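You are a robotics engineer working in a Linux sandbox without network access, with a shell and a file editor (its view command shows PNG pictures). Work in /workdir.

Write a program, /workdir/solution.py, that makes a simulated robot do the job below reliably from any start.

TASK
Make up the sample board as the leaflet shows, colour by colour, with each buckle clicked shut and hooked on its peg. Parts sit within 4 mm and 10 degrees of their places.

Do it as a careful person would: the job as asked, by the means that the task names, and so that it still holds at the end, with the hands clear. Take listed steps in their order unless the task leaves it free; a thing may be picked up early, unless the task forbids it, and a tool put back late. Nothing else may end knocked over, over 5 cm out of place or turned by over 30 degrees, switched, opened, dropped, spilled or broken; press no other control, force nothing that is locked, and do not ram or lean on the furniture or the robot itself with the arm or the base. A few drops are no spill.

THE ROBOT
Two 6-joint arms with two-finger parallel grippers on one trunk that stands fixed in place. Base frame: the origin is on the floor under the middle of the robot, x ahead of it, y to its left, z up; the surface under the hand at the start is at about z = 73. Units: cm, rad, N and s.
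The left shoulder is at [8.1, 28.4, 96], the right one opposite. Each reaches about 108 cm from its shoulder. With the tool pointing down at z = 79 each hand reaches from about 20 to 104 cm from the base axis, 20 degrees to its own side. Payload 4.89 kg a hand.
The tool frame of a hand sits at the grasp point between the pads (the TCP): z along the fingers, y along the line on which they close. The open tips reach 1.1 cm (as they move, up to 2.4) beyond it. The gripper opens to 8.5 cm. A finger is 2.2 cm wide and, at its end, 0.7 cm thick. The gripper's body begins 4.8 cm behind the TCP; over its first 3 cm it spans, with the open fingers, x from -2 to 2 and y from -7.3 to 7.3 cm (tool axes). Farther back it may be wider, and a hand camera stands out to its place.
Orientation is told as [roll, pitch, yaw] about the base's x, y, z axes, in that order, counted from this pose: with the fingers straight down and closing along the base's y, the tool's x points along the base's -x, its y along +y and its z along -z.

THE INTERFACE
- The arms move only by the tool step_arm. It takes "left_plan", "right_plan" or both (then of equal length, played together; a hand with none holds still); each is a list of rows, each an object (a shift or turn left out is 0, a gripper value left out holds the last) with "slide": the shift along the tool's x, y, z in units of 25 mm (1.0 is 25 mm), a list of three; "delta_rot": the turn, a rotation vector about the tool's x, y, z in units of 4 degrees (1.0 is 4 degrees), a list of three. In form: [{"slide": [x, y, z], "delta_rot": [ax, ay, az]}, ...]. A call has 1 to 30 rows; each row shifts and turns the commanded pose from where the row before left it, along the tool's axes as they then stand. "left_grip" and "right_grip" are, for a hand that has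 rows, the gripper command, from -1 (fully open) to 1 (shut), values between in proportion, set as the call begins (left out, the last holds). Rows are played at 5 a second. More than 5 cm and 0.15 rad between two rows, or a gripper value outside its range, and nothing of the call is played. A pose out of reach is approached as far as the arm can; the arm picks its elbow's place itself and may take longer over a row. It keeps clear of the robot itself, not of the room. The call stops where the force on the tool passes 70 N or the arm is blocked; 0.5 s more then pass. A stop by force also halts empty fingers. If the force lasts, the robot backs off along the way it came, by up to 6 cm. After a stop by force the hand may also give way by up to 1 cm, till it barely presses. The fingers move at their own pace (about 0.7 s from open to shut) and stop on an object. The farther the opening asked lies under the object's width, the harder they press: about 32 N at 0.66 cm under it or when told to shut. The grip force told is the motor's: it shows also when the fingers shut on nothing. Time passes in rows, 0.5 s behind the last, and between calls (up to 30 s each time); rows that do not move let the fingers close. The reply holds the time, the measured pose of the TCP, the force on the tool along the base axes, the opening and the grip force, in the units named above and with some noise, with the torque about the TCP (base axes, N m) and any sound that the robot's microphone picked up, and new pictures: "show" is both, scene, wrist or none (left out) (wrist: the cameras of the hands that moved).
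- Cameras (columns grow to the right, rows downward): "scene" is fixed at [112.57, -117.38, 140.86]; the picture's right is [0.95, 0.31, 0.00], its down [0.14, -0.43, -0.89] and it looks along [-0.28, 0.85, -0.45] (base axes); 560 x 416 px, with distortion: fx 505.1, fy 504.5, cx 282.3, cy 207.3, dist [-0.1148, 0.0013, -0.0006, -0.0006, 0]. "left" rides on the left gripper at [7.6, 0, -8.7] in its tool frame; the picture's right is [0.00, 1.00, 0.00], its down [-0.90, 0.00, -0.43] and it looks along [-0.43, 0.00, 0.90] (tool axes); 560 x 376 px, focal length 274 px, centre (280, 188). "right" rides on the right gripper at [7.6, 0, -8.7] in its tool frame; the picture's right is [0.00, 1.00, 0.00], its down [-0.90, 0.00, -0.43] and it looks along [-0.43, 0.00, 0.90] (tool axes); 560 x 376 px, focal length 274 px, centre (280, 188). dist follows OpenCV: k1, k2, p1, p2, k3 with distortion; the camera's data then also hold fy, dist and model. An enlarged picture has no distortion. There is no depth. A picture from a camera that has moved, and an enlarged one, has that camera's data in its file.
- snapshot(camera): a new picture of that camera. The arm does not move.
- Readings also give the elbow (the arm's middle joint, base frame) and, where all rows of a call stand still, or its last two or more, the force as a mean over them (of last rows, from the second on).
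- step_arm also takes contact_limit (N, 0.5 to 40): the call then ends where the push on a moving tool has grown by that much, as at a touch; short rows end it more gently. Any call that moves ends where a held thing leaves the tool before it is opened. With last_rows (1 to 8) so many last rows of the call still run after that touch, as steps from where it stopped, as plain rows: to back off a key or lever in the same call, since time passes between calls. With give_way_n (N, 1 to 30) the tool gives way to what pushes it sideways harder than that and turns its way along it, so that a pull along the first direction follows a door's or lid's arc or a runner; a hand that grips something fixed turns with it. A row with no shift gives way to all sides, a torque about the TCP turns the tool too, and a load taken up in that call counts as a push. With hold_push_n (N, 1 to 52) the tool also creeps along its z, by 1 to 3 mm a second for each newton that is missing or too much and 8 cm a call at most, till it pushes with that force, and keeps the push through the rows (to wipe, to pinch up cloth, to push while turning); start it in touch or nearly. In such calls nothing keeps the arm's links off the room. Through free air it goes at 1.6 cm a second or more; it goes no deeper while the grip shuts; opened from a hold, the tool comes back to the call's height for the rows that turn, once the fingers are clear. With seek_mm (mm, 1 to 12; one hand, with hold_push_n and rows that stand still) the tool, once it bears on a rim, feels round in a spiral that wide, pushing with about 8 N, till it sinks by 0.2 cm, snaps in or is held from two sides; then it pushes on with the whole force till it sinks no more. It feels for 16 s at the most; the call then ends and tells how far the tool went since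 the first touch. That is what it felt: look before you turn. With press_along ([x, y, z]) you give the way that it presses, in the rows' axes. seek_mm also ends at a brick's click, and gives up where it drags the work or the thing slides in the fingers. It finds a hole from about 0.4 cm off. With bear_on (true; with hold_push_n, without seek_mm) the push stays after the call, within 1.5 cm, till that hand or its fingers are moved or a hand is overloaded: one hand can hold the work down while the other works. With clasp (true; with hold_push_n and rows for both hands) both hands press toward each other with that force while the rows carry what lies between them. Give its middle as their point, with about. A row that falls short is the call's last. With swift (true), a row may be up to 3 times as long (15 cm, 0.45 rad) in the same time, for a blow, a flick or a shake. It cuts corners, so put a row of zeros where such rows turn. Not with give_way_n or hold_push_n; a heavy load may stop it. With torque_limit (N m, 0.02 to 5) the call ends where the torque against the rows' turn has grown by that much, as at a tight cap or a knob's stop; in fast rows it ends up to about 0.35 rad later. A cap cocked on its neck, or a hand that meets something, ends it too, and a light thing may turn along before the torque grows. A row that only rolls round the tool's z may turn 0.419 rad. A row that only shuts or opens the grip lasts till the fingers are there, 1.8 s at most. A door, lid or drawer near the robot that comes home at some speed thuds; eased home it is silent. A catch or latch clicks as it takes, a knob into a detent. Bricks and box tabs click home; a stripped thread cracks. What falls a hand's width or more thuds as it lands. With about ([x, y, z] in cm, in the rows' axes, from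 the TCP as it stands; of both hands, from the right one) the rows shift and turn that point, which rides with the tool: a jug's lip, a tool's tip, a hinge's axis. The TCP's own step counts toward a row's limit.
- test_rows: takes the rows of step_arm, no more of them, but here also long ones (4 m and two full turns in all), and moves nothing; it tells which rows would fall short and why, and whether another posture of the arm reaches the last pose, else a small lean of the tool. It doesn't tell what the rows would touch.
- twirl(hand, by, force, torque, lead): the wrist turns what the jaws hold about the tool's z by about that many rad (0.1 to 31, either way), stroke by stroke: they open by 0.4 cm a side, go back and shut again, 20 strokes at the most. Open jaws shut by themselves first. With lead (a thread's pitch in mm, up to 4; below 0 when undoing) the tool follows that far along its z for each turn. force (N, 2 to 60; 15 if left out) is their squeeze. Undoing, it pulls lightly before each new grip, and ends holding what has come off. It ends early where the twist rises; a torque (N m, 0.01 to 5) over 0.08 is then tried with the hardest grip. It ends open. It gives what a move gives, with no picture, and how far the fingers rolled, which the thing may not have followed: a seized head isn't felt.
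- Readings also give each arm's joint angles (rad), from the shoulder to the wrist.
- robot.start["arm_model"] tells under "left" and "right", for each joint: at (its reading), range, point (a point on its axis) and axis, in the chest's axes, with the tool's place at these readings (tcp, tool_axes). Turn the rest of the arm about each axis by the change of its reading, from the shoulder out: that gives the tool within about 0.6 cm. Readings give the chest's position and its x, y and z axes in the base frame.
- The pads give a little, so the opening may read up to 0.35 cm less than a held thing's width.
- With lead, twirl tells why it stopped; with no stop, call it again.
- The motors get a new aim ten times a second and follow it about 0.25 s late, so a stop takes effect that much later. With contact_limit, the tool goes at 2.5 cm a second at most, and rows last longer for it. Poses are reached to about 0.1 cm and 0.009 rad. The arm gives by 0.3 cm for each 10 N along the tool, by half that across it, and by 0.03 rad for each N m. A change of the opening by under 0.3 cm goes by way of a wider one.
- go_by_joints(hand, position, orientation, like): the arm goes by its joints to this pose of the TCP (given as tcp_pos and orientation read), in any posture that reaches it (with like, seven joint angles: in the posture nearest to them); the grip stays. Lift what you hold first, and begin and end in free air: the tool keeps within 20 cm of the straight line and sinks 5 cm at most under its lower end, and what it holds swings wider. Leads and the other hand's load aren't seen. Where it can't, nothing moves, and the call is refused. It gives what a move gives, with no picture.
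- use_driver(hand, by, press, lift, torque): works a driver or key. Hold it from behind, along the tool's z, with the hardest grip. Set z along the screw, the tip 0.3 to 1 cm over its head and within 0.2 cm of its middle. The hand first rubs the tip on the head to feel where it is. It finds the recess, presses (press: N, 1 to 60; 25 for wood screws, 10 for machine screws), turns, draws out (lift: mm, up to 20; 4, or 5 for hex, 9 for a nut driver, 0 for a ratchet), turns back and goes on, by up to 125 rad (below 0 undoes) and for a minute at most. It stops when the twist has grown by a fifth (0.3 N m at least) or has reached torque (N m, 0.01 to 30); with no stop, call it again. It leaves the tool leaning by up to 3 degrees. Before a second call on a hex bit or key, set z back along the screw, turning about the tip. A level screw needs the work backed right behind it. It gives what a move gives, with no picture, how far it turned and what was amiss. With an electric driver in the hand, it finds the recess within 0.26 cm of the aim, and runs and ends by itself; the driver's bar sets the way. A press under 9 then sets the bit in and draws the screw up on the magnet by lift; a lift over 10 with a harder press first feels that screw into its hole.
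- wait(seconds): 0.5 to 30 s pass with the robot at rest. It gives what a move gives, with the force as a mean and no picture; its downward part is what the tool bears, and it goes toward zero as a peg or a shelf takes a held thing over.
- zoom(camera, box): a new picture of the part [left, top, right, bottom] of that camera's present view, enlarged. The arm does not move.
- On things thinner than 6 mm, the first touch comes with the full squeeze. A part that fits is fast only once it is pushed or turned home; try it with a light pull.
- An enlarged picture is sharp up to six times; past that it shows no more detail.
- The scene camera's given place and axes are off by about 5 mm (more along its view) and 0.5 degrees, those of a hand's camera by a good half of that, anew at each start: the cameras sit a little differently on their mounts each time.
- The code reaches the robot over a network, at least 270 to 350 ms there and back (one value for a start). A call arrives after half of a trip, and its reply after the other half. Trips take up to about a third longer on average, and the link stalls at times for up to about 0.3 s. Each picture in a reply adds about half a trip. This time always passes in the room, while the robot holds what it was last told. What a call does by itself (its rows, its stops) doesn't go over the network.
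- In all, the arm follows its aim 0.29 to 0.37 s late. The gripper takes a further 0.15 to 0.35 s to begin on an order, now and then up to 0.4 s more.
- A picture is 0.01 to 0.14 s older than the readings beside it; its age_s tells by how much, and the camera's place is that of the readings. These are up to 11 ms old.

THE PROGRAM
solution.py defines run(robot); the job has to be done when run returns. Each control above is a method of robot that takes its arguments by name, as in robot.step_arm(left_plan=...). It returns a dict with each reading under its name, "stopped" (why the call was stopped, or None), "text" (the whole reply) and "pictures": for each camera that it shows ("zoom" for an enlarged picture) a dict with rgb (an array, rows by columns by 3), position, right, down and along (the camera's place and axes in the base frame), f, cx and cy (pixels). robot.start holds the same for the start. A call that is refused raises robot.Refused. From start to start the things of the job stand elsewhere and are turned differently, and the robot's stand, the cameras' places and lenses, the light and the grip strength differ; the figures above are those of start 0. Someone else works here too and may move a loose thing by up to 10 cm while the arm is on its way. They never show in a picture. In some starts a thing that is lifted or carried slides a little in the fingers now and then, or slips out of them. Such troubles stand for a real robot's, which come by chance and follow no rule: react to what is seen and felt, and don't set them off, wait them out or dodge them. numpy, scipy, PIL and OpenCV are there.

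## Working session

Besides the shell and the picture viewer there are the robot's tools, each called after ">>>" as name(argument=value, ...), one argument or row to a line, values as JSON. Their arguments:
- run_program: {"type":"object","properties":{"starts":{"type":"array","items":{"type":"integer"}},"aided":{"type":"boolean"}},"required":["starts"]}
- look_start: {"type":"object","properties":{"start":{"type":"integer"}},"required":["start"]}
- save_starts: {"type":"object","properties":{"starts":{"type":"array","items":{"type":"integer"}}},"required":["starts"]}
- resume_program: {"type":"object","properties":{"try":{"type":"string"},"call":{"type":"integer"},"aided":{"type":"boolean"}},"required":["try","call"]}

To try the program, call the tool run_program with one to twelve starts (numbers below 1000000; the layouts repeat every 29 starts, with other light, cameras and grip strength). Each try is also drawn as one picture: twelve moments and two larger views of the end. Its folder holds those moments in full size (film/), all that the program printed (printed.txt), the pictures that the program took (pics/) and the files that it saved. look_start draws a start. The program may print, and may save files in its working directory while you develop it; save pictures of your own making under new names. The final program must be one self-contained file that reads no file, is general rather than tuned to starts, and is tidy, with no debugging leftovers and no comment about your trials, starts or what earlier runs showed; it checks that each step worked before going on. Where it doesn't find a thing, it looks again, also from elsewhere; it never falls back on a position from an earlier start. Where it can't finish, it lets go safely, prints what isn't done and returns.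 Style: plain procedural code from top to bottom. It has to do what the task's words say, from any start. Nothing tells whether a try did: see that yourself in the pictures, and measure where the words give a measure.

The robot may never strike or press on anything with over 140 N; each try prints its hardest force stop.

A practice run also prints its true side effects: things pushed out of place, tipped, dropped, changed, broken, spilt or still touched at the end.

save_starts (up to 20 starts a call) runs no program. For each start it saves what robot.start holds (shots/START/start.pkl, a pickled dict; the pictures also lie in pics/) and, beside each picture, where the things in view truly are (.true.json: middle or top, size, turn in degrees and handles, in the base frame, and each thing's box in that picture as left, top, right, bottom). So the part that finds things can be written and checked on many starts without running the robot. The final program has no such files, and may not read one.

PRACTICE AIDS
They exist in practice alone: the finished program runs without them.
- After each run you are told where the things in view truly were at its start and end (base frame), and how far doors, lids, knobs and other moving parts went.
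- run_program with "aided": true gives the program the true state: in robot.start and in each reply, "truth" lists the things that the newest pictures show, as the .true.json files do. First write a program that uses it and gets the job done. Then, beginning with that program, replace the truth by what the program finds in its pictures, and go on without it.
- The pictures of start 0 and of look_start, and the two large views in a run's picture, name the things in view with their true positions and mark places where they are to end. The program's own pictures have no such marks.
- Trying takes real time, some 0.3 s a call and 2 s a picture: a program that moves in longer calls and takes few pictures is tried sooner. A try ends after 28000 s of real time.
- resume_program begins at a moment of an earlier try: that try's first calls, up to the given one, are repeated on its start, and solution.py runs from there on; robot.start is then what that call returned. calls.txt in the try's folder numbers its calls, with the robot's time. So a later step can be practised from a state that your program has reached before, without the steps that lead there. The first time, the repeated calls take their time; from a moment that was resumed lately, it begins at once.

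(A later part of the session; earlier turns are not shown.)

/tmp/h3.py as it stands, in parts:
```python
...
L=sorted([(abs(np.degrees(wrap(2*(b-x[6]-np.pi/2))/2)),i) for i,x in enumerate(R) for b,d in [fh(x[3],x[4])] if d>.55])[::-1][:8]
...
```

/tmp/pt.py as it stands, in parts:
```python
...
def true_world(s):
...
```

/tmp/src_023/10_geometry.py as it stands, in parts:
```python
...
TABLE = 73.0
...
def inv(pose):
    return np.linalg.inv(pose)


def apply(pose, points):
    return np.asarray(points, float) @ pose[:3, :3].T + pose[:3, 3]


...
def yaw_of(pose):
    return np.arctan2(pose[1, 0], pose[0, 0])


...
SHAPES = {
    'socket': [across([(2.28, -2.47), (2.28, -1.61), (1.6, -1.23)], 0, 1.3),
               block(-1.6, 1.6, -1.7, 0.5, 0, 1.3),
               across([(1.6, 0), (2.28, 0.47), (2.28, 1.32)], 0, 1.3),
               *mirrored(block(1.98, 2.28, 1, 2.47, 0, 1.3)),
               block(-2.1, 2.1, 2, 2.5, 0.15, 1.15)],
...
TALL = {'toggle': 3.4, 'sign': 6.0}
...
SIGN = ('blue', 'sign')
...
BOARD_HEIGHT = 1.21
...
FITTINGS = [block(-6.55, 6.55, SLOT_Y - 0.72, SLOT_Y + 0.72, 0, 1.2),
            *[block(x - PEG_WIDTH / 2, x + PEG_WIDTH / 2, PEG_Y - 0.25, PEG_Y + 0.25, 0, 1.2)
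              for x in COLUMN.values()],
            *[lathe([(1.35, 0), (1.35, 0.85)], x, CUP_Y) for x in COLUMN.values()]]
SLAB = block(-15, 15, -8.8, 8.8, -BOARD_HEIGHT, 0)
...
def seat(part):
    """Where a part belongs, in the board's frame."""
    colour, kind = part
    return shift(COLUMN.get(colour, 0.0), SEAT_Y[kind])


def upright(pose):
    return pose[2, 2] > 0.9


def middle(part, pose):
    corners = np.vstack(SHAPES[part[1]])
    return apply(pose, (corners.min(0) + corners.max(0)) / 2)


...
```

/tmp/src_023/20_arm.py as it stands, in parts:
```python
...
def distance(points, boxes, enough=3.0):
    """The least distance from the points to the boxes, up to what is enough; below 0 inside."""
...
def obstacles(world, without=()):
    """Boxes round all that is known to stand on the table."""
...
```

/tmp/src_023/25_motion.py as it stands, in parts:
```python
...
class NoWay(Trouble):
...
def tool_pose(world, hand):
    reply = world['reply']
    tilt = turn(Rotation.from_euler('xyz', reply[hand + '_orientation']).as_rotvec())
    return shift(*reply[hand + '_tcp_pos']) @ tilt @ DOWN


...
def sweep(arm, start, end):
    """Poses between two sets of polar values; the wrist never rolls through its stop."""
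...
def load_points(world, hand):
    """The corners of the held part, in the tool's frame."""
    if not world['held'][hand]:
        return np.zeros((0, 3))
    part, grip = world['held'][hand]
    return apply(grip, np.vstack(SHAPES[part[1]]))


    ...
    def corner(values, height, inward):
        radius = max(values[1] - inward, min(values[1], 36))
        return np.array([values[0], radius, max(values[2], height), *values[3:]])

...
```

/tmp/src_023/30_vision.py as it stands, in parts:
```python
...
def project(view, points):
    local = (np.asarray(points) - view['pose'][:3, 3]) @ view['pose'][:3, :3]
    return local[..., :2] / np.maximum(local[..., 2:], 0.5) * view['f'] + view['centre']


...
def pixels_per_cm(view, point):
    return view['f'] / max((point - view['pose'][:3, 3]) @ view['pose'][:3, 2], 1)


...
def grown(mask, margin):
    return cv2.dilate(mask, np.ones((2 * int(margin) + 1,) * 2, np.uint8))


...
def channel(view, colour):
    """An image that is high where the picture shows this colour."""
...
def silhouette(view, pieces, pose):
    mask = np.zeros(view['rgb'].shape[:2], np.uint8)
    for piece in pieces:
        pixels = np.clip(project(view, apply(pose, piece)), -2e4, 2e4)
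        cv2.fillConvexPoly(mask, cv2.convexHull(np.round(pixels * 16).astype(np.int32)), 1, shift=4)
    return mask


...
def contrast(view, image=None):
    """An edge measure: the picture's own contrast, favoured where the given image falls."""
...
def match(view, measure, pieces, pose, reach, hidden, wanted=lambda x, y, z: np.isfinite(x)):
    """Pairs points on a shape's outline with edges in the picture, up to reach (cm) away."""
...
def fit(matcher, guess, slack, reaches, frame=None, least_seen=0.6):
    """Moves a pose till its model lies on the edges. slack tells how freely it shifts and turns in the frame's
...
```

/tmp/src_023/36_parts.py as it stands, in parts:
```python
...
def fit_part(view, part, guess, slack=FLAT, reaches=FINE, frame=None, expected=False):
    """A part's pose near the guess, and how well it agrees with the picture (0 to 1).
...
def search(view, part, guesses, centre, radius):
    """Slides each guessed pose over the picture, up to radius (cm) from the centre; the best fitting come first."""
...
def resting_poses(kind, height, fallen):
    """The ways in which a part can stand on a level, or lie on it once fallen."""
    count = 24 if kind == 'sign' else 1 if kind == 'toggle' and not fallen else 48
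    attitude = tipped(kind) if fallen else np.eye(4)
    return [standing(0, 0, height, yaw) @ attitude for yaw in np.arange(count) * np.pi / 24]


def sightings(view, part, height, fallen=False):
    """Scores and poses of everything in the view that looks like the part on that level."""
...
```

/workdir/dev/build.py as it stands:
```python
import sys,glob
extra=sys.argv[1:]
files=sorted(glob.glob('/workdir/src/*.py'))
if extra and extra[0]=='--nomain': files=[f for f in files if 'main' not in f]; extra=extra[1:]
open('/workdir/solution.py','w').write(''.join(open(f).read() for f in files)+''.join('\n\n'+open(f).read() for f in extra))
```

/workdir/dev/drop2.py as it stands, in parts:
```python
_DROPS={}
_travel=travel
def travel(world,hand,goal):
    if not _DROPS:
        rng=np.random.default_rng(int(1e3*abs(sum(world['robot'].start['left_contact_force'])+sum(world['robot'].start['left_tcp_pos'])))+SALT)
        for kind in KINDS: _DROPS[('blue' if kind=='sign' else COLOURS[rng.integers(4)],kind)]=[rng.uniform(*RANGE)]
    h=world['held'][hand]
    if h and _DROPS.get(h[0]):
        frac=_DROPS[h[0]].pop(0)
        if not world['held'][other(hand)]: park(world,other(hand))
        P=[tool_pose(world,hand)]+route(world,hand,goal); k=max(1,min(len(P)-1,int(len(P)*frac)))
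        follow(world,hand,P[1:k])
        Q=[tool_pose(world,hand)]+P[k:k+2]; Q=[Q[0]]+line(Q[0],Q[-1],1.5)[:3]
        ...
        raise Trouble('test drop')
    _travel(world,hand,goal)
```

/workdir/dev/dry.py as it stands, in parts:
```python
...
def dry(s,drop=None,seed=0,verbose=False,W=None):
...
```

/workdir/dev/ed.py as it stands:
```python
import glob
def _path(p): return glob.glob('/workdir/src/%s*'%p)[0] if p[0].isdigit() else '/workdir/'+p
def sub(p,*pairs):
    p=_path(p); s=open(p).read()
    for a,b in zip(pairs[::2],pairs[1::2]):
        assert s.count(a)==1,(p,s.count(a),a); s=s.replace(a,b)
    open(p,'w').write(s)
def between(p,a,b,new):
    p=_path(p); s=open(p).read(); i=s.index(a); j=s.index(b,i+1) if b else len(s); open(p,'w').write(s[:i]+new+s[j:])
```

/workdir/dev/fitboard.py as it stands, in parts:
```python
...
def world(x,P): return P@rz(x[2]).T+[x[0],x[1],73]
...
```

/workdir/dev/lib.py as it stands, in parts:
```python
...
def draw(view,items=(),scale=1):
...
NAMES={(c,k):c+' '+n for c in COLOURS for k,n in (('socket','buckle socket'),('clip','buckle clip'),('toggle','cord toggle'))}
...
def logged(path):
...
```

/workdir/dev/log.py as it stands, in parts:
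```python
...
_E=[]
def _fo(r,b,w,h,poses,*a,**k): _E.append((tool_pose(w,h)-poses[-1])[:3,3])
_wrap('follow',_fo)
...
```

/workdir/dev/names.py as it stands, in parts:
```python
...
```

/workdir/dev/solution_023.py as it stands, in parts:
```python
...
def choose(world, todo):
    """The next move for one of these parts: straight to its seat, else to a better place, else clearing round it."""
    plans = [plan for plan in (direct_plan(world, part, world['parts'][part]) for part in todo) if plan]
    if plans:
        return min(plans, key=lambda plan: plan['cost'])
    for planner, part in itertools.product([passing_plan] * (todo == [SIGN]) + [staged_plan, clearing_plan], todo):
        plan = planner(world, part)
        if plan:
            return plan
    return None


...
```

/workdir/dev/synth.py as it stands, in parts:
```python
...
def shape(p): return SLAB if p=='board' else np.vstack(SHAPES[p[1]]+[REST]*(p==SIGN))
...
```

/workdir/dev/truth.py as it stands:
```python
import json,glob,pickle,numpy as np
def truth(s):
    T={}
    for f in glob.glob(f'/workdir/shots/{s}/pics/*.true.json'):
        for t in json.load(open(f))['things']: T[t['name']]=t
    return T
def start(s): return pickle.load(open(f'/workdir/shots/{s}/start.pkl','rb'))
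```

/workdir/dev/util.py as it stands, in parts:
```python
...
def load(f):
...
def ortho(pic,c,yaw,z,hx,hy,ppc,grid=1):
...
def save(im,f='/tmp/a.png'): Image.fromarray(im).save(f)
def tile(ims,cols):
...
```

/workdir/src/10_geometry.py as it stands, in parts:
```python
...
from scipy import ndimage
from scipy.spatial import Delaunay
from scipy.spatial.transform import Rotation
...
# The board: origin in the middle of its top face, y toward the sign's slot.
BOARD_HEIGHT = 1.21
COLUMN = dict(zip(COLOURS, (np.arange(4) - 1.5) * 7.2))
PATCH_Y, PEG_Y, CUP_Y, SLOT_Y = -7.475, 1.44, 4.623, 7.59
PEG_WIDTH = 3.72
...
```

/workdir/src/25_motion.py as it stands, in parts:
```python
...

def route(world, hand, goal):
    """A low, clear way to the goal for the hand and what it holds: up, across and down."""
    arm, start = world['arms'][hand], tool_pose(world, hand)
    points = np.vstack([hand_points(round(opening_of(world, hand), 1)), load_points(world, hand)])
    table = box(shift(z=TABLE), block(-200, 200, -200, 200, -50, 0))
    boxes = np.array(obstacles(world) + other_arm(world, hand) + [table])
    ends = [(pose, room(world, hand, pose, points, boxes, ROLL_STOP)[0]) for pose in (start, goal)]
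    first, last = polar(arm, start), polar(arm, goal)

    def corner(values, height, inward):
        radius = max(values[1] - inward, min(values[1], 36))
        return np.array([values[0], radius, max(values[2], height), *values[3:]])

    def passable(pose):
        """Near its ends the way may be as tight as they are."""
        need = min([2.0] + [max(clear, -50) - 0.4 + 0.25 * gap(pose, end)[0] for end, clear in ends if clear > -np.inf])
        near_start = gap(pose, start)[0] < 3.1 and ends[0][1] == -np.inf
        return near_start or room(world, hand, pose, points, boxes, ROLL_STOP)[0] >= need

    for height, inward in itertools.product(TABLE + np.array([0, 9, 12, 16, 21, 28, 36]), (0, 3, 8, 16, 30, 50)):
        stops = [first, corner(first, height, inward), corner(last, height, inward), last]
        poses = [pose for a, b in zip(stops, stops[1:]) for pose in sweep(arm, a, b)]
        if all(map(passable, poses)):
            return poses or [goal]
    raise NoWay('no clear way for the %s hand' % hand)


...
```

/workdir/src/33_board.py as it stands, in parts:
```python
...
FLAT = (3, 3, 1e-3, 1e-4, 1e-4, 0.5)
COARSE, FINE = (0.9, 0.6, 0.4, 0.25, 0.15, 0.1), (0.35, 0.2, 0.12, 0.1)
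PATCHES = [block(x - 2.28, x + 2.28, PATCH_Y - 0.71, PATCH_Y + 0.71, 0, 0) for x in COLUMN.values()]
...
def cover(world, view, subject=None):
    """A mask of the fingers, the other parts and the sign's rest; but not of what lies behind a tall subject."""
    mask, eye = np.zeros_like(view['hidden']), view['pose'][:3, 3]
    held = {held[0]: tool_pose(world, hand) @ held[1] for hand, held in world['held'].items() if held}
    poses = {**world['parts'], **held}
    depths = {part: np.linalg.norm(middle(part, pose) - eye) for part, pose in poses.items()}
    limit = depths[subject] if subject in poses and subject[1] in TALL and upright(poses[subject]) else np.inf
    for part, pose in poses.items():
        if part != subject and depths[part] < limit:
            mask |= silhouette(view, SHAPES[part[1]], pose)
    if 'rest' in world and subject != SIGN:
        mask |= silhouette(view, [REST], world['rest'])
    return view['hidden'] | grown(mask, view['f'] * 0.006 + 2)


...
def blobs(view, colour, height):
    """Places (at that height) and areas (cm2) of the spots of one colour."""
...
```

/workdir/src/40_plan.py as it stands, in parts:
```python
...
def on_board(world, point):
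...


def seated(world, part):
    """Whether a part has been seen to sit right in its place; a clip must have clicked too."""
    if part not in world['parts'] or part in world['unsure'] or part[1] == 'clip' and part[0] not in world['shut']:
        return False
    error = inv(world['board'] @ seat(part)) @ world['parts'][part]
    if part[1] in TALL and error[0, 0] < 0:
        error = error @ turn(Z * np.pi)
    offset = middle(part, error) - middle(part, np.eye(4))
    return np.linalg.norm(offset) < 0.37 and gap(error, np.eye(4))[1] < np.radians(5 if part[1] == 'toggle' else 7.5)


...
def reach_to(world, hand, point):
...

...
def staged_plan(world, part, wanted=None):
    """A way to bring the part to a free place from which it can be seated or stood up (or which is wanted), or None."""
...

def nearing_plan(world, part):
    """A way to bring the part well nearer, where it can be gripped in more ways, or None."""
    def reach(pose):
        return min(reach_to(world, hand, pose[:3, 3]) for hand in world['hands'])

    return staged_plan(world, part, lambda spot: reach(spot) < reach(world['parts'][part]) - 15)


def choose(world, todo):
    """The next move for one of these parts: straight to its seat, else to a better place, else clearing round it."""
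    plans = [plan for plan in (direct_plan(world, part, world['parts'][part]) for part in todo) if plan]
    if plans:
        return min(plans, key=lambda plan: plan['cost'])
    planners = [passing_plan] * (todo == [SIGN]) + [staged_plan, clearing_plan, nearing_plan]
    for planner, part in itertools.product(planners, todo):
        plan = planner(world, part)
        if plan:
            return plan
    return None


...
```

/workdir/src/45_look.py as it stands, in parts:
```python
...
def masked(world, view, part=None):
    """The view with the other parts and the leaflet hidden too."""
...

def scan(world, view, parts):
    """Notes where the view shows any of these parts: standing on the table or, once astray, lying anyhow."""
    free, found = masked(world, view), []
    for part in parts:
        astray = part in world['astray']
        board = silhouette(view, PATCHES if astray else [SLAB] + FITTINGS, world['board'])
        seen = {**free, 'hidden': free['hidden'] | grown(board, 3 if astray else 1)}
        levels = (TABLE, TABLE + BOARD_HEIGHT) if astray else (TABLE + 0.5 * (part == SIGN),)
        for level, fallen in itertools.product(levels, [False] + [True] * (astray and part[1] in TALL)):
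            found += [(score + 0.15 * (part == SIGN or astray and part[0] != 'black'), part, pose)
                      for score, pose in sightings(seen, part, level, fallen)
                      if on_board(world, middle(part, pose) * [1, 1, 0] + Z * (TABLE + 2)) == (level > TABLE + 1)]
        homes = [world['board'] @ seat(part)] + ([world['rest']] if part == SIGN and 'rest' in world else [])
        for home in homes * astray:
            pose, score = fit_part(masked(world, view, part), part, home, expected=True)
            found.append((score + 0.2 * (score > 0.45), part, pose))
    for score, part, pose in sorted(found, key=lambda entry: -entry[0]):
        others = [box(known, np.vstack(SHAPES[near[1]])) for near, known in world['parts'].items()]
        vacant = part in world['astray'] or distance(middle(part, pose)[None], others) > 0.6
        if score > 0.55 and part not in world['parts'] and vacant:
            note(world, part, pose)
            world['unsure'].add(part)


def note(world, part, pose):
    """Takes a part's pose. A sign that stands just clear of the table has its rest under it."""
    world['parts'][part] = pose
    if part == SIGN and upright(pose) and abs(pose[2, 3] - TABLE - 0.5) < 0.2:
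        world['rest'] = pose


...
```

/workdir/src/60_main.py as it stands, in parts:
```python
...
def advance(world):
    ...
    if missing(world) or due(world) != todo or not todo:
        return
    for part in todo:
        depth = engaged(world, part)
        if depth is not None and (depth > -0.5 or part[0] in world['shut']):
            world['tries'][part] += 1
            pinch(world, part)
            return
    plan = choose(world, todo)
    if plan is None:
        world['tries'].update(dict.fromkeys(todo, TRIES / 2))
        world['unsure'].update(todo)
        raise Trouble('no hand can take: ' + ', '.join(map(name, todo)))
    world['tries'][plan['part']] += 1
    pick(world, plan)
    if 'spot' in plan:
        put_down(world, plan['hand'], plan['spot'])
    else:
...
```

```bash
cd /workdir; cat > /tmp/pile.py <<'E'
import sys; sys.path.insert(0,'/workdir/dev')
import lib; from lib import *
def piled(w,v,part,fallen=False):
    level=TABLE+BOARD_HEIGHT+1.3
    seen={**v, part[0]:channel(v,'black')}
    guesses=resting_poses(part[1],level,fallen); out=[]
    for point,area in blobs(v,part[0],middle(part,guesses[0])[2]):
        if area>12 and on_board(w,point):
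            for g in search(seen,part,guesses,point,4)[:3]:
                pose,sc=fit(lambda pose,reach:[match(v,contrast(v),SHAPES[part[1]],pose,reach,v['hidden'])],g,FLAT if part[1]!='toggle' else FLAT[:5]+(1e-4,),FINE)
                p2,s2=fit_part(v,part,g)
                out.append((round(sc,2),round(s2,2),middle(part,pose)))
    return sorted(out,key=lambda e:-e[0])[:3]
for r,idx,part in (('024_start53',(75,76),('yellow','toggle')),('024_start46',(43,44),('yellow','clip')),('024_start53',(75,76),('black','toggle')),('024_start46',(43,44),('red','clip')),('024_start52',(66,),('red','toggle'))):
    V=logged(r)['views']
    for i in idx:
        v,w=V[i]; t=v['truth'].get(NAMES[part]); print(r,i,part,t and t['centre'],piled(w,v,part))
E
OMP_NUM_THREADS=1 python3 /tmp/pile.py
```

```text
024_start53 75 ('yellow', 'toggle') [77.9, -4.3, 77.2] [(np.float64(0.51), np.float64(0.45), array([78.931, -5.508, 77.21 ]))]
024_start53 76 ('yellow', 'toggle') [77.9, -4.3, 77.2] [(np.float64(0.77), np.float64(0.89), array([77.926, -4.259, 77.21 ]))]
024_start46 43 ('yellow', 'clip') [90.1, -12.7, 76.1] [(np.float64(0.75), np.float64(0.75), array([ 90.1  , -12.747,  76.16 ])), (np.float64(0.74), np.float64(0.76), array([ 90.103, -12.747,  76.16 ])), (np.float64(0.44), np.float64(0.54), array([ 90.648, -12.75 ,  76.16 ]))]
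024_start46 44 ('yellow', 'clip') [90.1, -12.7, 76.1] [(np.float64(0.78), np.float64(0.81), array([ 90.132, -12.693,  76.16 ])), (np.float64(0.76), np.float64(0.82), array([ 90.131, -12.692,  76.16 ])), (np.float64(0.48), np.float64(0.48), array([ 90.508, -12.579,  76.16 ]))]
024_start53 75 ('black', 'toggle') [61.7, -11.0, 74.7] [(np.float64(0.54), np.float64(0.0), array([ 80.47 , -13.189,  77.21 ])), (np.float64(0.53), np.float64(0.45), array([ 84.304, -16.514,  77.21 ])), (np.float64(0.35), np.float64(0.0), array([ 90.551, -10.89 ,  77.21 ]))]
024_start53 76 ('black', 'toggle') [61.7, -11.0, 74.7] [(np.float64(0.45), np.float64(0.5), array([ 84.753, -17.387,  77.21 ]))]
024_start46 43 ('red', 'clip') [65.9, -4.9, 73.6] [(np.float64(0.32), np.float64(0.24), array([92.801, -5.167, 76.16 ])), (np.float64(0.3), np.float64(0.31), array([93.498, -5.08 , 76.16 ])), (np.float64(0.28), np.float64(0.26), array([93.412, -5.166, 76.16 ]))]
024_start46 44 ('red', 'clip') [65.9, -4.9, 73.6] [(np.float64(0.47), np.float64(0.32), array([93.285, -4.56 , 76.16 ])), (np.float64(0.33), np.float64(0.3), array([93.42 , -4.944, 76.16 ])), (np.float64(0.33), np.float64(0.31), array([93.431, -5.001, 76.16 ]))]
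024_start52 66 ('red', 'toggle') [85.9, 5.5, 74.1] [(np.float64(0.31), np.float64(0.28), array([80.548, -7.025, 77.21 ]))]
```

```bash
cd /workdir; cat > /tmp/pile2.py <<'E'
import sys; sys.path.insert(0,'/workdir/dev')
import lib; from lib import *
level=TABLE+BOARD_HEIGHT+1.3
for r,part,rng in (('024_start53',('yellow','toggle'),range(75,100)),('024_start46',('yellow','clip'),range(43,66))):
    V=logged(r)['views']; T=V[rng[0]][0]['truth'][NAMES[part]]['centre']
    for i in rng:
        v,w=V[i]; u=project(v,T)
        if not ((u>20).all() and (u<np.array(v['rgb'].shape[1::-1])-20).all()): continue
        res=[]
        for mode in (0,1):
            s=lib.search
            if mode: lib.search=lambda view,p,*a:s({**view,p[0]:channel(view,'black')},p,*a)
            f=sorted(lib.sightings(v,part,level),key=lambda e:-e[0]); lib.search=s
            res.append([(round(float(sc),2),round(float(np.linalg.norm(middle(part,P)-T)),1)) for sc,P in f[:2]])
        print(r,i,'%.0f px/cm'%pixels_per_cm(v,np.array(T)),res)
E
OMP_NUM_THREADS=1 python3 /tmp/pile2.py
```

```text
024_start53 75 17 px/cm [[(0.45, 1.6), (0.12, 7.9)], [(0.45, 1.6), (0.12, 7.9)]]
024_start53 76 14 px/cm [[(0.89, 0.0), (0.06, 8.1)], [(0.89, 0.0), (0.06, 8.1)]]
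024_start53 82 14 px/cm [[(0.88, 0.1), (0.5, 20.3)], [(0.88, 0.1), (0.5, 20.3)]]
024_start53 85 17 px/cm [[(0.8, 0.1), (0.44, 5.1)], [(0.8, 0.1), (0.44, 5.1)]]
024_start53 98 17 px/cm [[(0.42, 7.9), (0.32, 1.6)], [(0.42, 7.9), (0.32, 1.6)]]
024_start53 99 14 px/cm [[(0.14, 2.2), (0.08, 8.1)], [(0.14, 2.2), (0.08, 8.1)]]
024_start46 43 16 px/cm [[(0.76, 0.1), (0.75, 0.1)], [(0.76, 0.1), (0.75, 0.1)]]
024_start46 44 13 px/cm [[(0.82, 0.1), (0.81, 0.1)], [(0.82, 0.1), (0.81, 0.1)]]
024_start46 50 14 px/cm [[(0.86, 0.1), (0.86, 0.1)], [(0.86, 0.1), (0.86, 0.1)]]
024_start46 53 13 px/cm [[(0.8, 0.1), (0.77, 0.1)], [(0.8, 0.1), (0.77, 0.1)]]
024_start46 58 20 px/cm [[(0.77, 0.1), (0.75, 0.1)], [(0.77, 0.1), (0.75, 0.1)]]
```

```bash
cd /workdir; cat > /tmp/e1.py <<'E'
import sys; sys.path.insert(0,'/workdir/dev')
from ed import *
sub('40','''def nearing_plan(world, part):
    """A way to bring the part well nearer, where it can be gripped in more ways, or None."""
    def reach(pose):
        return min(reach_to(world, hand, pose[:3, 3]) for hand in world['hands'])

    return staged_plan(world, part, lambda spot: reach(spot) < reach(world['parts'][part]) - 15)


''','','''    planners = [passing_plan] * (todo == [SIGN]) + [staged_plan, clearing_plan, nearing_plan]
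    for planner, part in itertools.product(planners, todo):
''','''    for planner, part in itertools.product([passing_plan] * (todo == [SIGN]) + [staged_plan, clearing_plan], todo):
''')
sub('60','''    plan = choose(world, todo)
''','''    in_the_way = [part for part in todo if on_board(world, middle(part, world['parts'][part]))]
    plan = choose(world, in_the_way) or choose(world, todo)
''')
sub('33','''    """A mask of the fingers, the other parts and the sign's rest; but not of what lies behind a tall subject."""''',
'''    """A mask of the fingers, the other parts and the sign's rest; but not of what lies behind a subject
    that stands out above it."""''',
'''    limit = depths[subject] if subject in poses and subject[1] in TALL and upright(poses[subject]) else np.inf
    for part, pose in poses.items():
        if part != subject and depths[part] < limit:
''','''    high = subject in poses and (subject[1] in TALL and upright(poses[subject])
                                 or middle(subject, poses[subject])[2] > BUCKLE_TOP + 0.3)
    for part, pose in poses.items():
        if part != subject and not (high and depths[part] > depths[subject]):
''')
sub('10','''BOARD_HEIGHT = 1.21
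''','''BOARD_HEIGHT = 1.21
BUCKLE_TOP = TABLE + BOARD_HEIGHT + 1.3
''')
between('45','def scan(','def note(','''def on_table(world, view, part):
    """Scores and poses of what looks like the part as it was laid out: standing on the table, the sign in its rest."""
    free = masked(world, view)
    free['hidden'] = free['hidden'] | grown(silhouette(view, [SLAB] + FITTINGS, world['board']), 1)
    return [(score + 0.15 * (part == SIGN), pose)
            for score, pose in sightings(free, part, TABLE + 0.5 * (part == SIGN))
            if not over_board(world, part, pose)]


def anywhere(world, view, part):
    """Scores and poses of what looks like the part: in its place, or lying anyhow on table, board or buckles."""
    free, found = masked(world, view), []
    free['hidden'] = free['hidden'] | grown(silhouette(view, PATCHES, world['board']), 3)
    buckles = obstacles({'parts': {near: pose for near, pose in world['parts'].items() if near[1] not in TALL}})
    for fallen in [False] + [True] * (part[1] in TALL):
        found += [(score, pose) for level in (TABLE, TABLE + BOARD_HEIGHT)
                  for score, pose in sightings(free, part, level, fallen)
                  if over_board(world, part, pose) == (level > TABLE)]
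        found += [(score, pose) for score, pose in sightings(view, part, BUCKLE_TOP, fallen) if score > 0.65
                  and distance(middle(part, pose)[None] * [1, 1, 0] + Z * BUCKLE_TOP, buckles) < 0.5]
    found = [(score + 0.15 * (part[0] != 'black'), pose) for score, pose in found]
    for home in [world['board'] @ seat(part)] + ([world['rest']] if part == SIGN and 'rest' in world else []):
        pose, score = fit_part(masked(world, view, part), part, home, expected=True)
        found.append((score + 0.2 * (score > 0.45), pose))
    return found


def scan(world, view, parts):
    """Notes where the view shows any of these parts; the clearest sightings count first."""
    found = [(score, part, pose) for part in parts
             for score, pose in (anywhere if part in world['astray'] else on_table)(world, view, part)]
    for score, part, pose in sorted(found, key=lambda entry: -entry[0]):
        others = obstacles({'parts': world['parts']})
        vacant = part in world['astray'] or distance(middle(part, pose)[None], others) > 0.6
        if score > 0.55 and part not in world['parts'] and vacant:
            note(world, part, pose)
            world['unsure'].add(part)


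''')
sub('40','''def seated(world, part):''','''def over_board(world, part, pose):
    return on_board(world, middle(part, pose) * [1, 1, 0] + Z * BUCKLE_TOP)


def seated(world, part):''')
E
python3 /tmp/e1.py
cat > /tmp/t1.py <<'E'
import sys,copy,re; sys.path.insert(0,'/workdir/dev')
import lib; from lib import *
for r,part,rng in (('024_start53',('yellow','toggle'),(75,76,82,85)),('024_start46',('yellow','clip'),(43,44,50)),('024_start54',('black','socket'),(21,39)),('024_start53',('yellow','socket'),(18,)),('024_start39',('green','socket'),(28,)),('024_start39',('green','clip'),(35,)),('024_start51',('black','socket'),(22,)),('024_start46',('yellow','socket'),(22,))):
    V=logged(r)['views']
    for i in rng:
        v,w=V[i]; w=copy.deepcopy(w); t=time.time(); scan(w,v,[part]); T=v['truth'][NAMES[part]]
        print(r,i,part,part in w['parts'] and middle(part,w['parts'][part])-T['centre'],'%.1fs'%(time.time()-t))
        if part in w['parts']:
            p=choose(w,[part]); print('   ',p and (p['hand'],p['cost'],'spot' in p))
E
OMP_NUM_THREADS=1 python3 /tmp/t1.py
```

```text
024_start53 75 ('yellow', 'toggle') False 0.3s
024_start53 76 ('yellow', 'toggle') [0.014 0.008 0.01 ] 0.4s
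    ('right', np.float64(0.3099844960190616), False)
024_start53 82 ('yellow', 'toggle') [ 0.034 -0.067  0.01 ] 0.6s
    ('left', np.float64(0.3099844960190616), False)
024_start53 85 ('yellow', 'toggle') [ 0.127 -0.017  0.01 ] 0.3s
    ('left', np.float64(0.3099844960190616), False)
024_start46 43 ('yellow', 'clip') [ 0.021 -0.054  0.06 ] 0.4s
    ('right', np.float64(1.1527021609552106), False)
024_start46 44 ('yellow', 'clip') [ 0.039 -0.017  0.06 ] 0.4s
    ('right', np.float64(1.1526921096745069), False)
024_start46 50 ('yellow', 'clip') [ 0.073 -0.     0.06 ] 0.5s
    ('right', np.float64(1.1526954017725997), False)
024_start54 21 ('black', 'socket') [ 0.111 -0.067 -0.74 ] 12.2s
    ('right', np.float64(0.6006602973345136), False)
024_start54 39 ('black', 'socket') [ 0.064 -0.075 -0.74 ] 12.0s
    ('right', np.float64(0.535), False)
024_start53 18 ('yellow', 'socket') [-0.015  0.164 -0.64 ] 0.6s
    ('right', np.float64(0.535), False)
024_start39 28 ('green', 'socket') [ 0.303  0.097 -1.24 ] 0.5s
    ('right', np.float64(0.46983231561913913), True)
024_start39 35 ('green', 'clip') [-0.06  -0.001  0.06 ] 0.5s
    ('right', np.float64(0.8439838729979758), False)
024_start51 22 ('black', 'socket') [ 0.272  0.232 -0.94 ] 8.6s
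    ('right', np.float64(1.254911397400854), False)
024_start46 22 ('yellow', 'socket') [-0.03  -0.071  0.06 ] 0.6s
    ('right', np.float64(0.14981317007978373), False)
```

```bash
cd /workdir; cat > /tmp/rt.py <<'E'
import sys; sys.path.insert(0,'/workdir/dev')
import dry, lib; from lib import *
r0=dry.orig['route']; out=[]
def route(w,h,goal):
    P=r0(w,h,goal)
    if w['held'][h]:
        p,g=w['held'][h]; M=np.array([middle(p,T@g) for T in [tool_pose(w,h)]+P]); L=apply(inv(w['leaflet']),M)
        out.append((p[1],M[:,0].min(),L[:,1].min(),abs(L[:,0]).max(),M[:,2].max()-TABLE,len(P)))
    return P
dry.orig['route']=route
for s in map(int,sys.argv[1:]):
    out.clear(); r=dry.dry(s); W=dry.true_world(s); M=np.array([P[:3,3] for P in W['parts'].values()]); L=apply(inv(W['leaflet']),M)
    A=np.array([o[1:] for o in out])
    print(s,'parts: minx %.0f, leaflet y %.0f, |x| %.0f'%(M[:,0].min(),L[:,1].min(),abs(L[:,0]).max()),'| routes: minx %.0f y %.0f |x| %.0f h %.0f'%(A[:,0].min(),A[:,1].min(),A[:,2].max(),A[:,3].max()),[ (o[0],)+tuple(round(x) for x in o[1:]) for o in out if o[2]<L[:,1].min()-3 or o[3]>abs(L[:,0]).max()+3],flush=True)
E
(OMP_NUM_THREADS=1 timeout 560 python3 /tmp/rt.py 10 0 1 2 3 4 5 6 7 8 > /tmp/rt1.txt 2>&1 & OMP_NUM_THREADS=1 timeout 560 python3 /tmp/rt.py 11 12 13 14 15 16 17 18 19 20 > /tmp/rt2.txt 2>&1; wait); cat /tmp/rt1.txt /tmp/rt2.txt
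```

```text
10 parts: minx 62, leaflet y -36, |x| 37 | routes: minx 48 y -45 |x| 61 h 9 [('clip', 55, -45, 22, 6, 43), ('sign', 48, -27, 61, 9, 31)]
0 parts: minx 54, leaflet y -32, |x| 41 | routes: minx 50 y -32 |x| 41 h 13 []
1 parts: minx 45, leaflet y -35, |x| 37 | routes: minx 38 y -49 |x| 37 h 9 [('clip', 38, -49, 27, 6, 22)]
2 parts: minx 47, leaflet y -34, |x| 38 | routes: minx 36 y -45 |x| 38 h 13 [('clip', 36, -45, 30, 6, 22)]
3 parts: minx 37, leaflet y -37, |x| 42 | routes: minx 37 y -37 |x| 42 h 10 []
4 parts: minx 54, leaflet y -39, |x| 36 | routes: minx 53 y -39 |x| 37 h 9 []
5 parts: minx 54, leaflet y -38, |x| 35 | routes: minx 54 y -38 |x| 35 h 13 []
6 parts: minx 39, leaflet y -37, |x| 36 | routes: minx 39 y -37 |x| 36 h 9 []
7 parts: minx 52, leaflet y -34, |x| 33 | routes: minx 39 y -48 |x| 33 h 13 [('clip', 39, -48, 23, 6, 21)]
8 parts: minx 56, leaflet y -37, |x| 35 | routes: minx 48 y -50 |x| 35 h 9 [('clip', 48, -50, 17, 6, 19)]
11 parts: minx 60, leaflet y -34, |x| 34 | routes: minx 47 y -50 |x| 34 h 13 [('clip', 47, -50, 19, 6, 20)]
12 parts: minx 55, leaflet y -34, |x| 36 | routes: minx 42 y -45 |x| 36 h 13 [('clip', 42, -45, 29, 6, 23)]
13 parts: minx 39, leaflet y -41, |x| 35 | routes: minx 39 y -41 |x| 35 h 9 []
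14 parts: minx 59, leaflet y -40, |x| 34 | routes: minx 54 y -40 |x| 34 h 13 []
15 parts: minx 49, leaflet y -34, |x| 36 | routes: minx 47 y -34 |x| 36 h 13 []
16 parts: minx 50, leaflet y -36, |x| 42 | routes: minx 39 y -42 |x| 62 h 10 [('clip', 66, -42, 20, 6, 34), ('sign', 39, -22, 62, 9, 28)]
17 parts: minx 56, leaflet y -35, |x| 35 | routes: minx 56 y -35 |x| 35 h 13 []
18 parts: minx 50, leaflet y -35, |x| 37 | routes: minx 45 y -47 |x| 37 h 13 [('socket', 61, -46, 37, 5, 23), ('clip', 45, -47, 24, 6, 21)]
19 parts: minx 66, leaflet y -36, |x| 33 | routes: minx 63 y -39 |x| 33 h 13 []
20 parts: minx 54, leaflet y -38, |x| 34 | routes: minx 54 y -38 |x| 40 h 13 [('sign', 66, -10, 40, 13, 26)]
```

```bash
cd /workdir; ls shots | tr '\n' ' '; python3 - <<'E'
import sys; sys.path.insert(0,'/workdir/dev')
from lib import *
from util import load,ortho,proj
from plantest import true_world
ims=[]
for s in (10,16,1,8):
    f=glob.glob('/workdir/shots/%d/pics/*scene.png'%s)[0]; p=load(f); W=true_world(s); L=W['leaflet']
    c=apply(L,(0,-15,0)); im=ortho(p,c,np.degrees(yaw_of(L)),73,75,55,4,10); ims.append(im)
save(tile(ims,2))
E
```

```text
0 1 10 11 12 13 14 15 16 17 18 19 2 20 21 22 23 24 25 26 27 28 3 4 5 6 7 8 9 
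```

View /tmp/a.png

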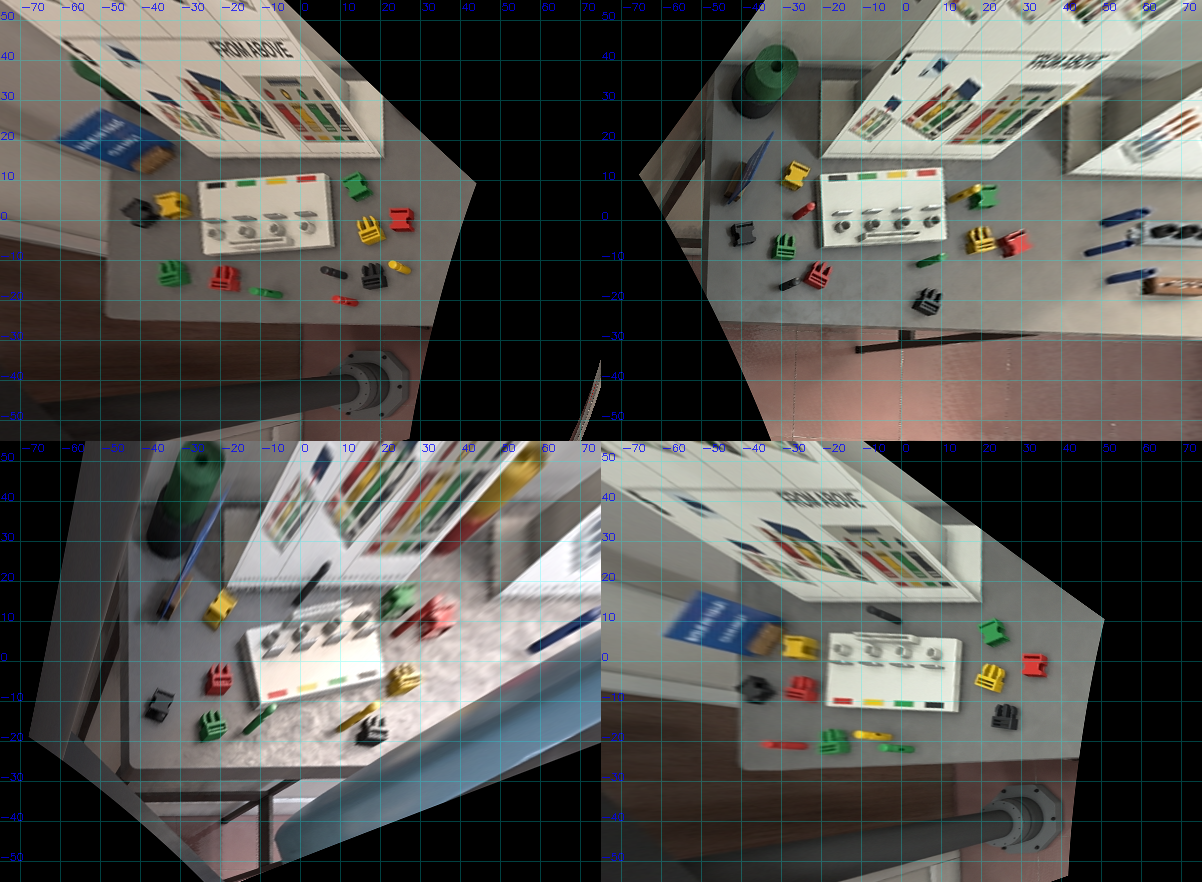

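```bash
cd /workdir; cat > /tmp/e2.py <<'E'
import sys; sys.path.insert(0,'/workdir/dev')
from ed import *
sub('25','''    for height, inward in itertools.product(TABLE + np.array([0, 9, 12, 16, 21, 28, 36]), (0, 3, 8, 16, 30, 50)):
        stops = [first, corner(first, height, inward), corner(last, height, inward), last]
        poses = [pose for a, b in zip(stops, stops[1:]) for pose in sweep(arm, a, b)]
        if all(map(passable, poses)):
            return poses or [goal]
''','''    ways = []
    for height, inward in itertools.product(TABLE + np.array([0, 9, 12, 16, 21, 28, 36]), (0, 3, 8, 16, 30, 50)):
        stops = [first, corner(first, height, inward), corner(last, height, inward), last]
        poses = [pose for a, b in zip(stops, stops[1:]) for pose in sweep(arm, a, b)] or [goal]
        ways.append((height + 4 * overhang(world, hand, poses), poses))
    for _, poses in sorted(ways, key=lambda way: way[0]):
        if all(map(passable, poses)):
            return poses
''','''def route(world, hand, goal):
    """A low, clear way to the goal for the hand and what it holds: up, across and down."""
''','''def overhang(world, hand, poses):
    """How far a way would carry the held part beyond the ground that is known to be table."""
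    if not world['held'][hand]:
        return 0
    edges, load = ConvexHull(world['ground']).equations, load_points(world, hand).mean(0)
    places = np.array([apply(pose, load)[:2] for pose in poses])
    return max(0, (places @ edges[:, :2].T + edges[:, 2]).max() - 2)


def route(world, hand, goal):
    """A low, clear way to the goal for the hand and what it holds, over the table if it can be: up, across and down."""
''')
sub('10','from scipy.spatial import Delaunay','from scipy.spatial import ConvexHull, Delaunay')
E
python3 /tmp/e2.py; sed -i 's/or o\[3\]>abs(L\[:,0\]).max()+3\]/or o[3]>abs(L[:,0]).max()+3 or o[4]>14],r/' /tmp/rt.py
(OMP_NUM_THREADS=1 timeout 570 python3 /tmp/rt.py 10 0 1 2 3 4 5 6 7 8 > /tmp/rt1.txt 2>&1 & OMP_NUM_THREADS=1 timeout 570 python3 /tmp/rt.py 11 12 13 14 15 16 17 18 19 20 > /tmp/rt2.txt 2>&1; wait); cat /tmp/rt1.txt /tmp/rt2.txt | cut -c1-260
```

```text
10 parts: minx 62, leaflet y -36, |x| 37 | routes: minx 61 y -36 |x| 37 h 13 [] 10  14s down red socket; down green socket; down yellow clip; The board is made up.
0 parts: minx 54, leaflet y -32, |x| 41 | routes: minx 55 y -32 |x| 41 h 13 []  0  13s The board is made up.
1 parts: minx 45, leaflet y -35, |x| 37 | routes: minx 45 y -35 |x| 37 h 9 []  1  10s The board is made up.
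2 parts: minx 47, leaflet y -34, |x| 38 | routes: minx 47 y -34 |x| 38 h 13 []  2  11s The board is made up.
3 parts: minx 37, leaflet y -37, |x| 42 | routes: minx 37 y -37 |x| 42 h 10 []  3  10s down red socket; The board is made up.
4 parts: minx 54, leaflet y -39, |x| 36 | routes: minx 54 y -39 |x| 36 h 10 []  4  13s The board is made up.
5 parts: minx 54, leaflet y -38, |x| 35 | routes: minx 54 y -38 |x| 35 h 13 []  5  10s The board is made up.
6 parts: minx 39, leaflet y -37, |x| 36 | routes: minx 39 y -37 |x| 36 h 9 []  6  10s down red socket; down black clip; The board is made up.
7 parts: minx 52, leaflet y -34, |x| 33 | routes: minx 52 y -34 |x| 33 h 13 []  7  11s The board is made up.
8 parts: minx 56, leaflet y -37, |x| 35 | routes: minx 56 y -37 |x| 35 h 9 []  8  12s down green socket; The board is made up.
11 parts: minx 60, leaflet y -34, |x| 34 | routes: minx 60 y -34 |x| 34 h 13 [] 11  14s down red socket; The board is made up.
12 parts: minx 55, leaflet y -34, |x| 36 | routes: minx 55 y -34 |x| 36 h 13 [] 12  13s down red socket; The board is made up.
13 parts: minx 39, leaflet y -41, |x| 35 | routes: minx 39 y -41 |x| 35 h 9 [] 13  10s down red socket; down black clip; The board is made up.
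14 parts: minx 59, leaflet y -40, |x| 34 | routes: minx 59 y -40 |x| 34 h 13 [] 14  14s The board is made up.
15 parts: minx 49, leaflet y -34, |x| 36 | routes: minx 47 y -34 |x| 36 h 13 [] 15  11s The board is made up.
16 parts: minx 50, leaflet y -36, |x| 42 | routes: minx 50 y -35 |x| 42 h 13 [] 16  12s The board is made up.
17 parts: minx 56, leaflet y -35, |x| 35 | routes: minx 56 y -35 |x| 35 h 13 [] 17  14s The board is made up.
18 parts: minx 50, leaflet y -35, |x| 37 | routes: minx 48 y -38 |x| 37 h 13 [] 18  16s down red socket; The board is made up.
19 parts: minx 66, leaflet y -36, |x| 33 | routes: minx 63 y -39 |x| 33 h 13 [] 19  31s pass@[69. -6. 88.]; The board is made up.
20 parts: minx 54, leaflet y -38, |x| 34 | routes: minx 54 y -38 |x| 34 h 18 [('sign', 74, -8, 34, 18, 26)] 20  15s The board is made up.
```

```bash
cd /workdir; cat > /tmp/t2.py <<'E'
import sys; sys.path.insert(0,'/workdir/dev')
from lib import *
p=('red','clip'); V=logged('024_start51')['views']; ims=[]
for i,(v,w) in enumerate(V[:46]):
    t=v['truth'].get(NAMES[p])
    if t and p in w['parts']: print(i,t['centre'],t['yaw'],t['tilt'],round(np.degrees(yaw_of(w['parts'][p]))))
    if i in (37,41): ims.append(draw(v))
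print(t); save(tile(ims,2))
E
OMP_NUM_THREADS=1 python3 /tmp/t2.py
```

```text
15 [67.5, 5.2, 73.6] -59.0 90 -60
16 [67.5, 5.2, 73.6] -59.0 90 -60
17 [67.5, 5.2, 73.6] -59.0 90 -60
18 [67.5, 5.2, 73.6] -59.0 90 -60
19 [67.5, 5.2, 73.6] -59.0 90 -60
20 [67.5, 5.2, 73.6] -59.0 90 -60
21 [67.5, 5.2, 73.6] -59.0 90 -60
22 [67.5, 5.2, 73.6] -59.0 90 -60
23 [67.5, 5.2, 73.6] -59.0 90 -60
24 [67.5, 5.2, 73.6] -59.0 90 -60
25 [67.5, 5.2, 73.6] -59.0 90 -60
26 [67.5, 5.2, 73.6] -59.0 90 -60
27 [67.5, 5.2, 73.6] -59.0 90 -60
28 [67.5, 5.2, 73.6] -59.0 90 -60
29 [67.5, 5.2, 73.6] -59.0 90 -60
30 [67.5, 5.2, 73.6] -59.0 90 -60
31 [67.5, 5.2, 73.6] -59.0 90 -60
32 [67.5, 5.2, 73.6] -59.0 90 -60
33 [67.5, 5.2, 73.6] -59.0 90 -60
34 [67.5, 5.2, 73.6] -59.0 90 -60
35 [67.5, 5.2, 73.6] -59.0 90 -60
36 [67.5, 5.2, 73.6] -59.0 90 -60
37 [67.5, 5.2, 73.6] -59.0 90 -60
39 [68.3, 4.0, 73.6] 107.0 90 -73
40 [68.3, 4.0, 73.6] 107.0 90 -73
41 [68.3, 4.0, 73.6] 107.0 90 -73
43 [74.5, -2.8, 74.8] 136.0 90 -44
44 [74.5, -2.8, 74.8] 136.0 90 -44
45 [74.7, -2.7, 74.9] 135.0 90 -44
{'name': 'red buckle clip', 'centre': [74.7, -2.7, 74.9], 'size': [4.6, 1.3, 6.0], 'yaw': 135.0, 'tilt': 90, 'foot_top_z': [74.2, 75.5], '_v': 46}
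```

View /tmp/a.png

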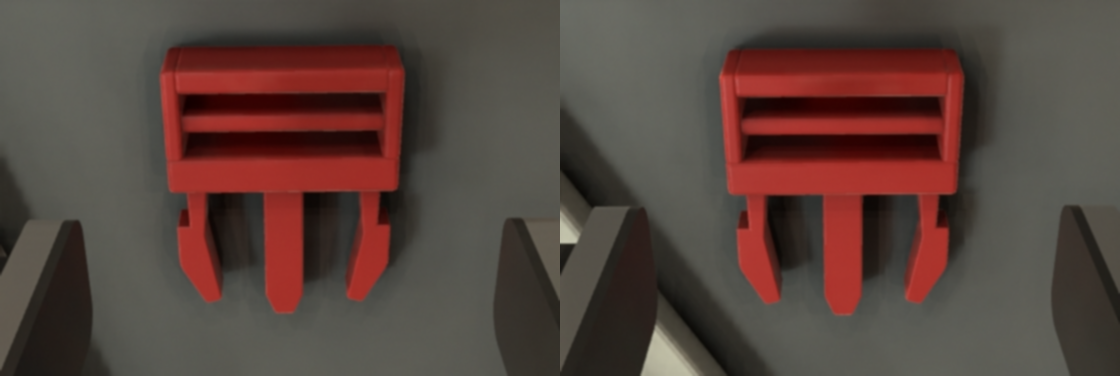

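```bash
cd /workdir; cat /tmp/cfg.py; sed -i 's/^def _fo(r,b,w,h,poses,\*a,\*\*k): _E.append/def _fo(r,b,w,h,poses,*a,**k): poses and _E.append/' dev/log.py; python3 dev/build.py && python3 dev/names.py; awk 'length>120' solution.py; python3 dev/build.py dev/log.py /tmp/cfg.py dev/drop2.py
```

```text
KINDS=('socket','clip','toggle','sign'); RANGE=(0.1,1.0); SALT=0
undefined set() unused set() long []
```

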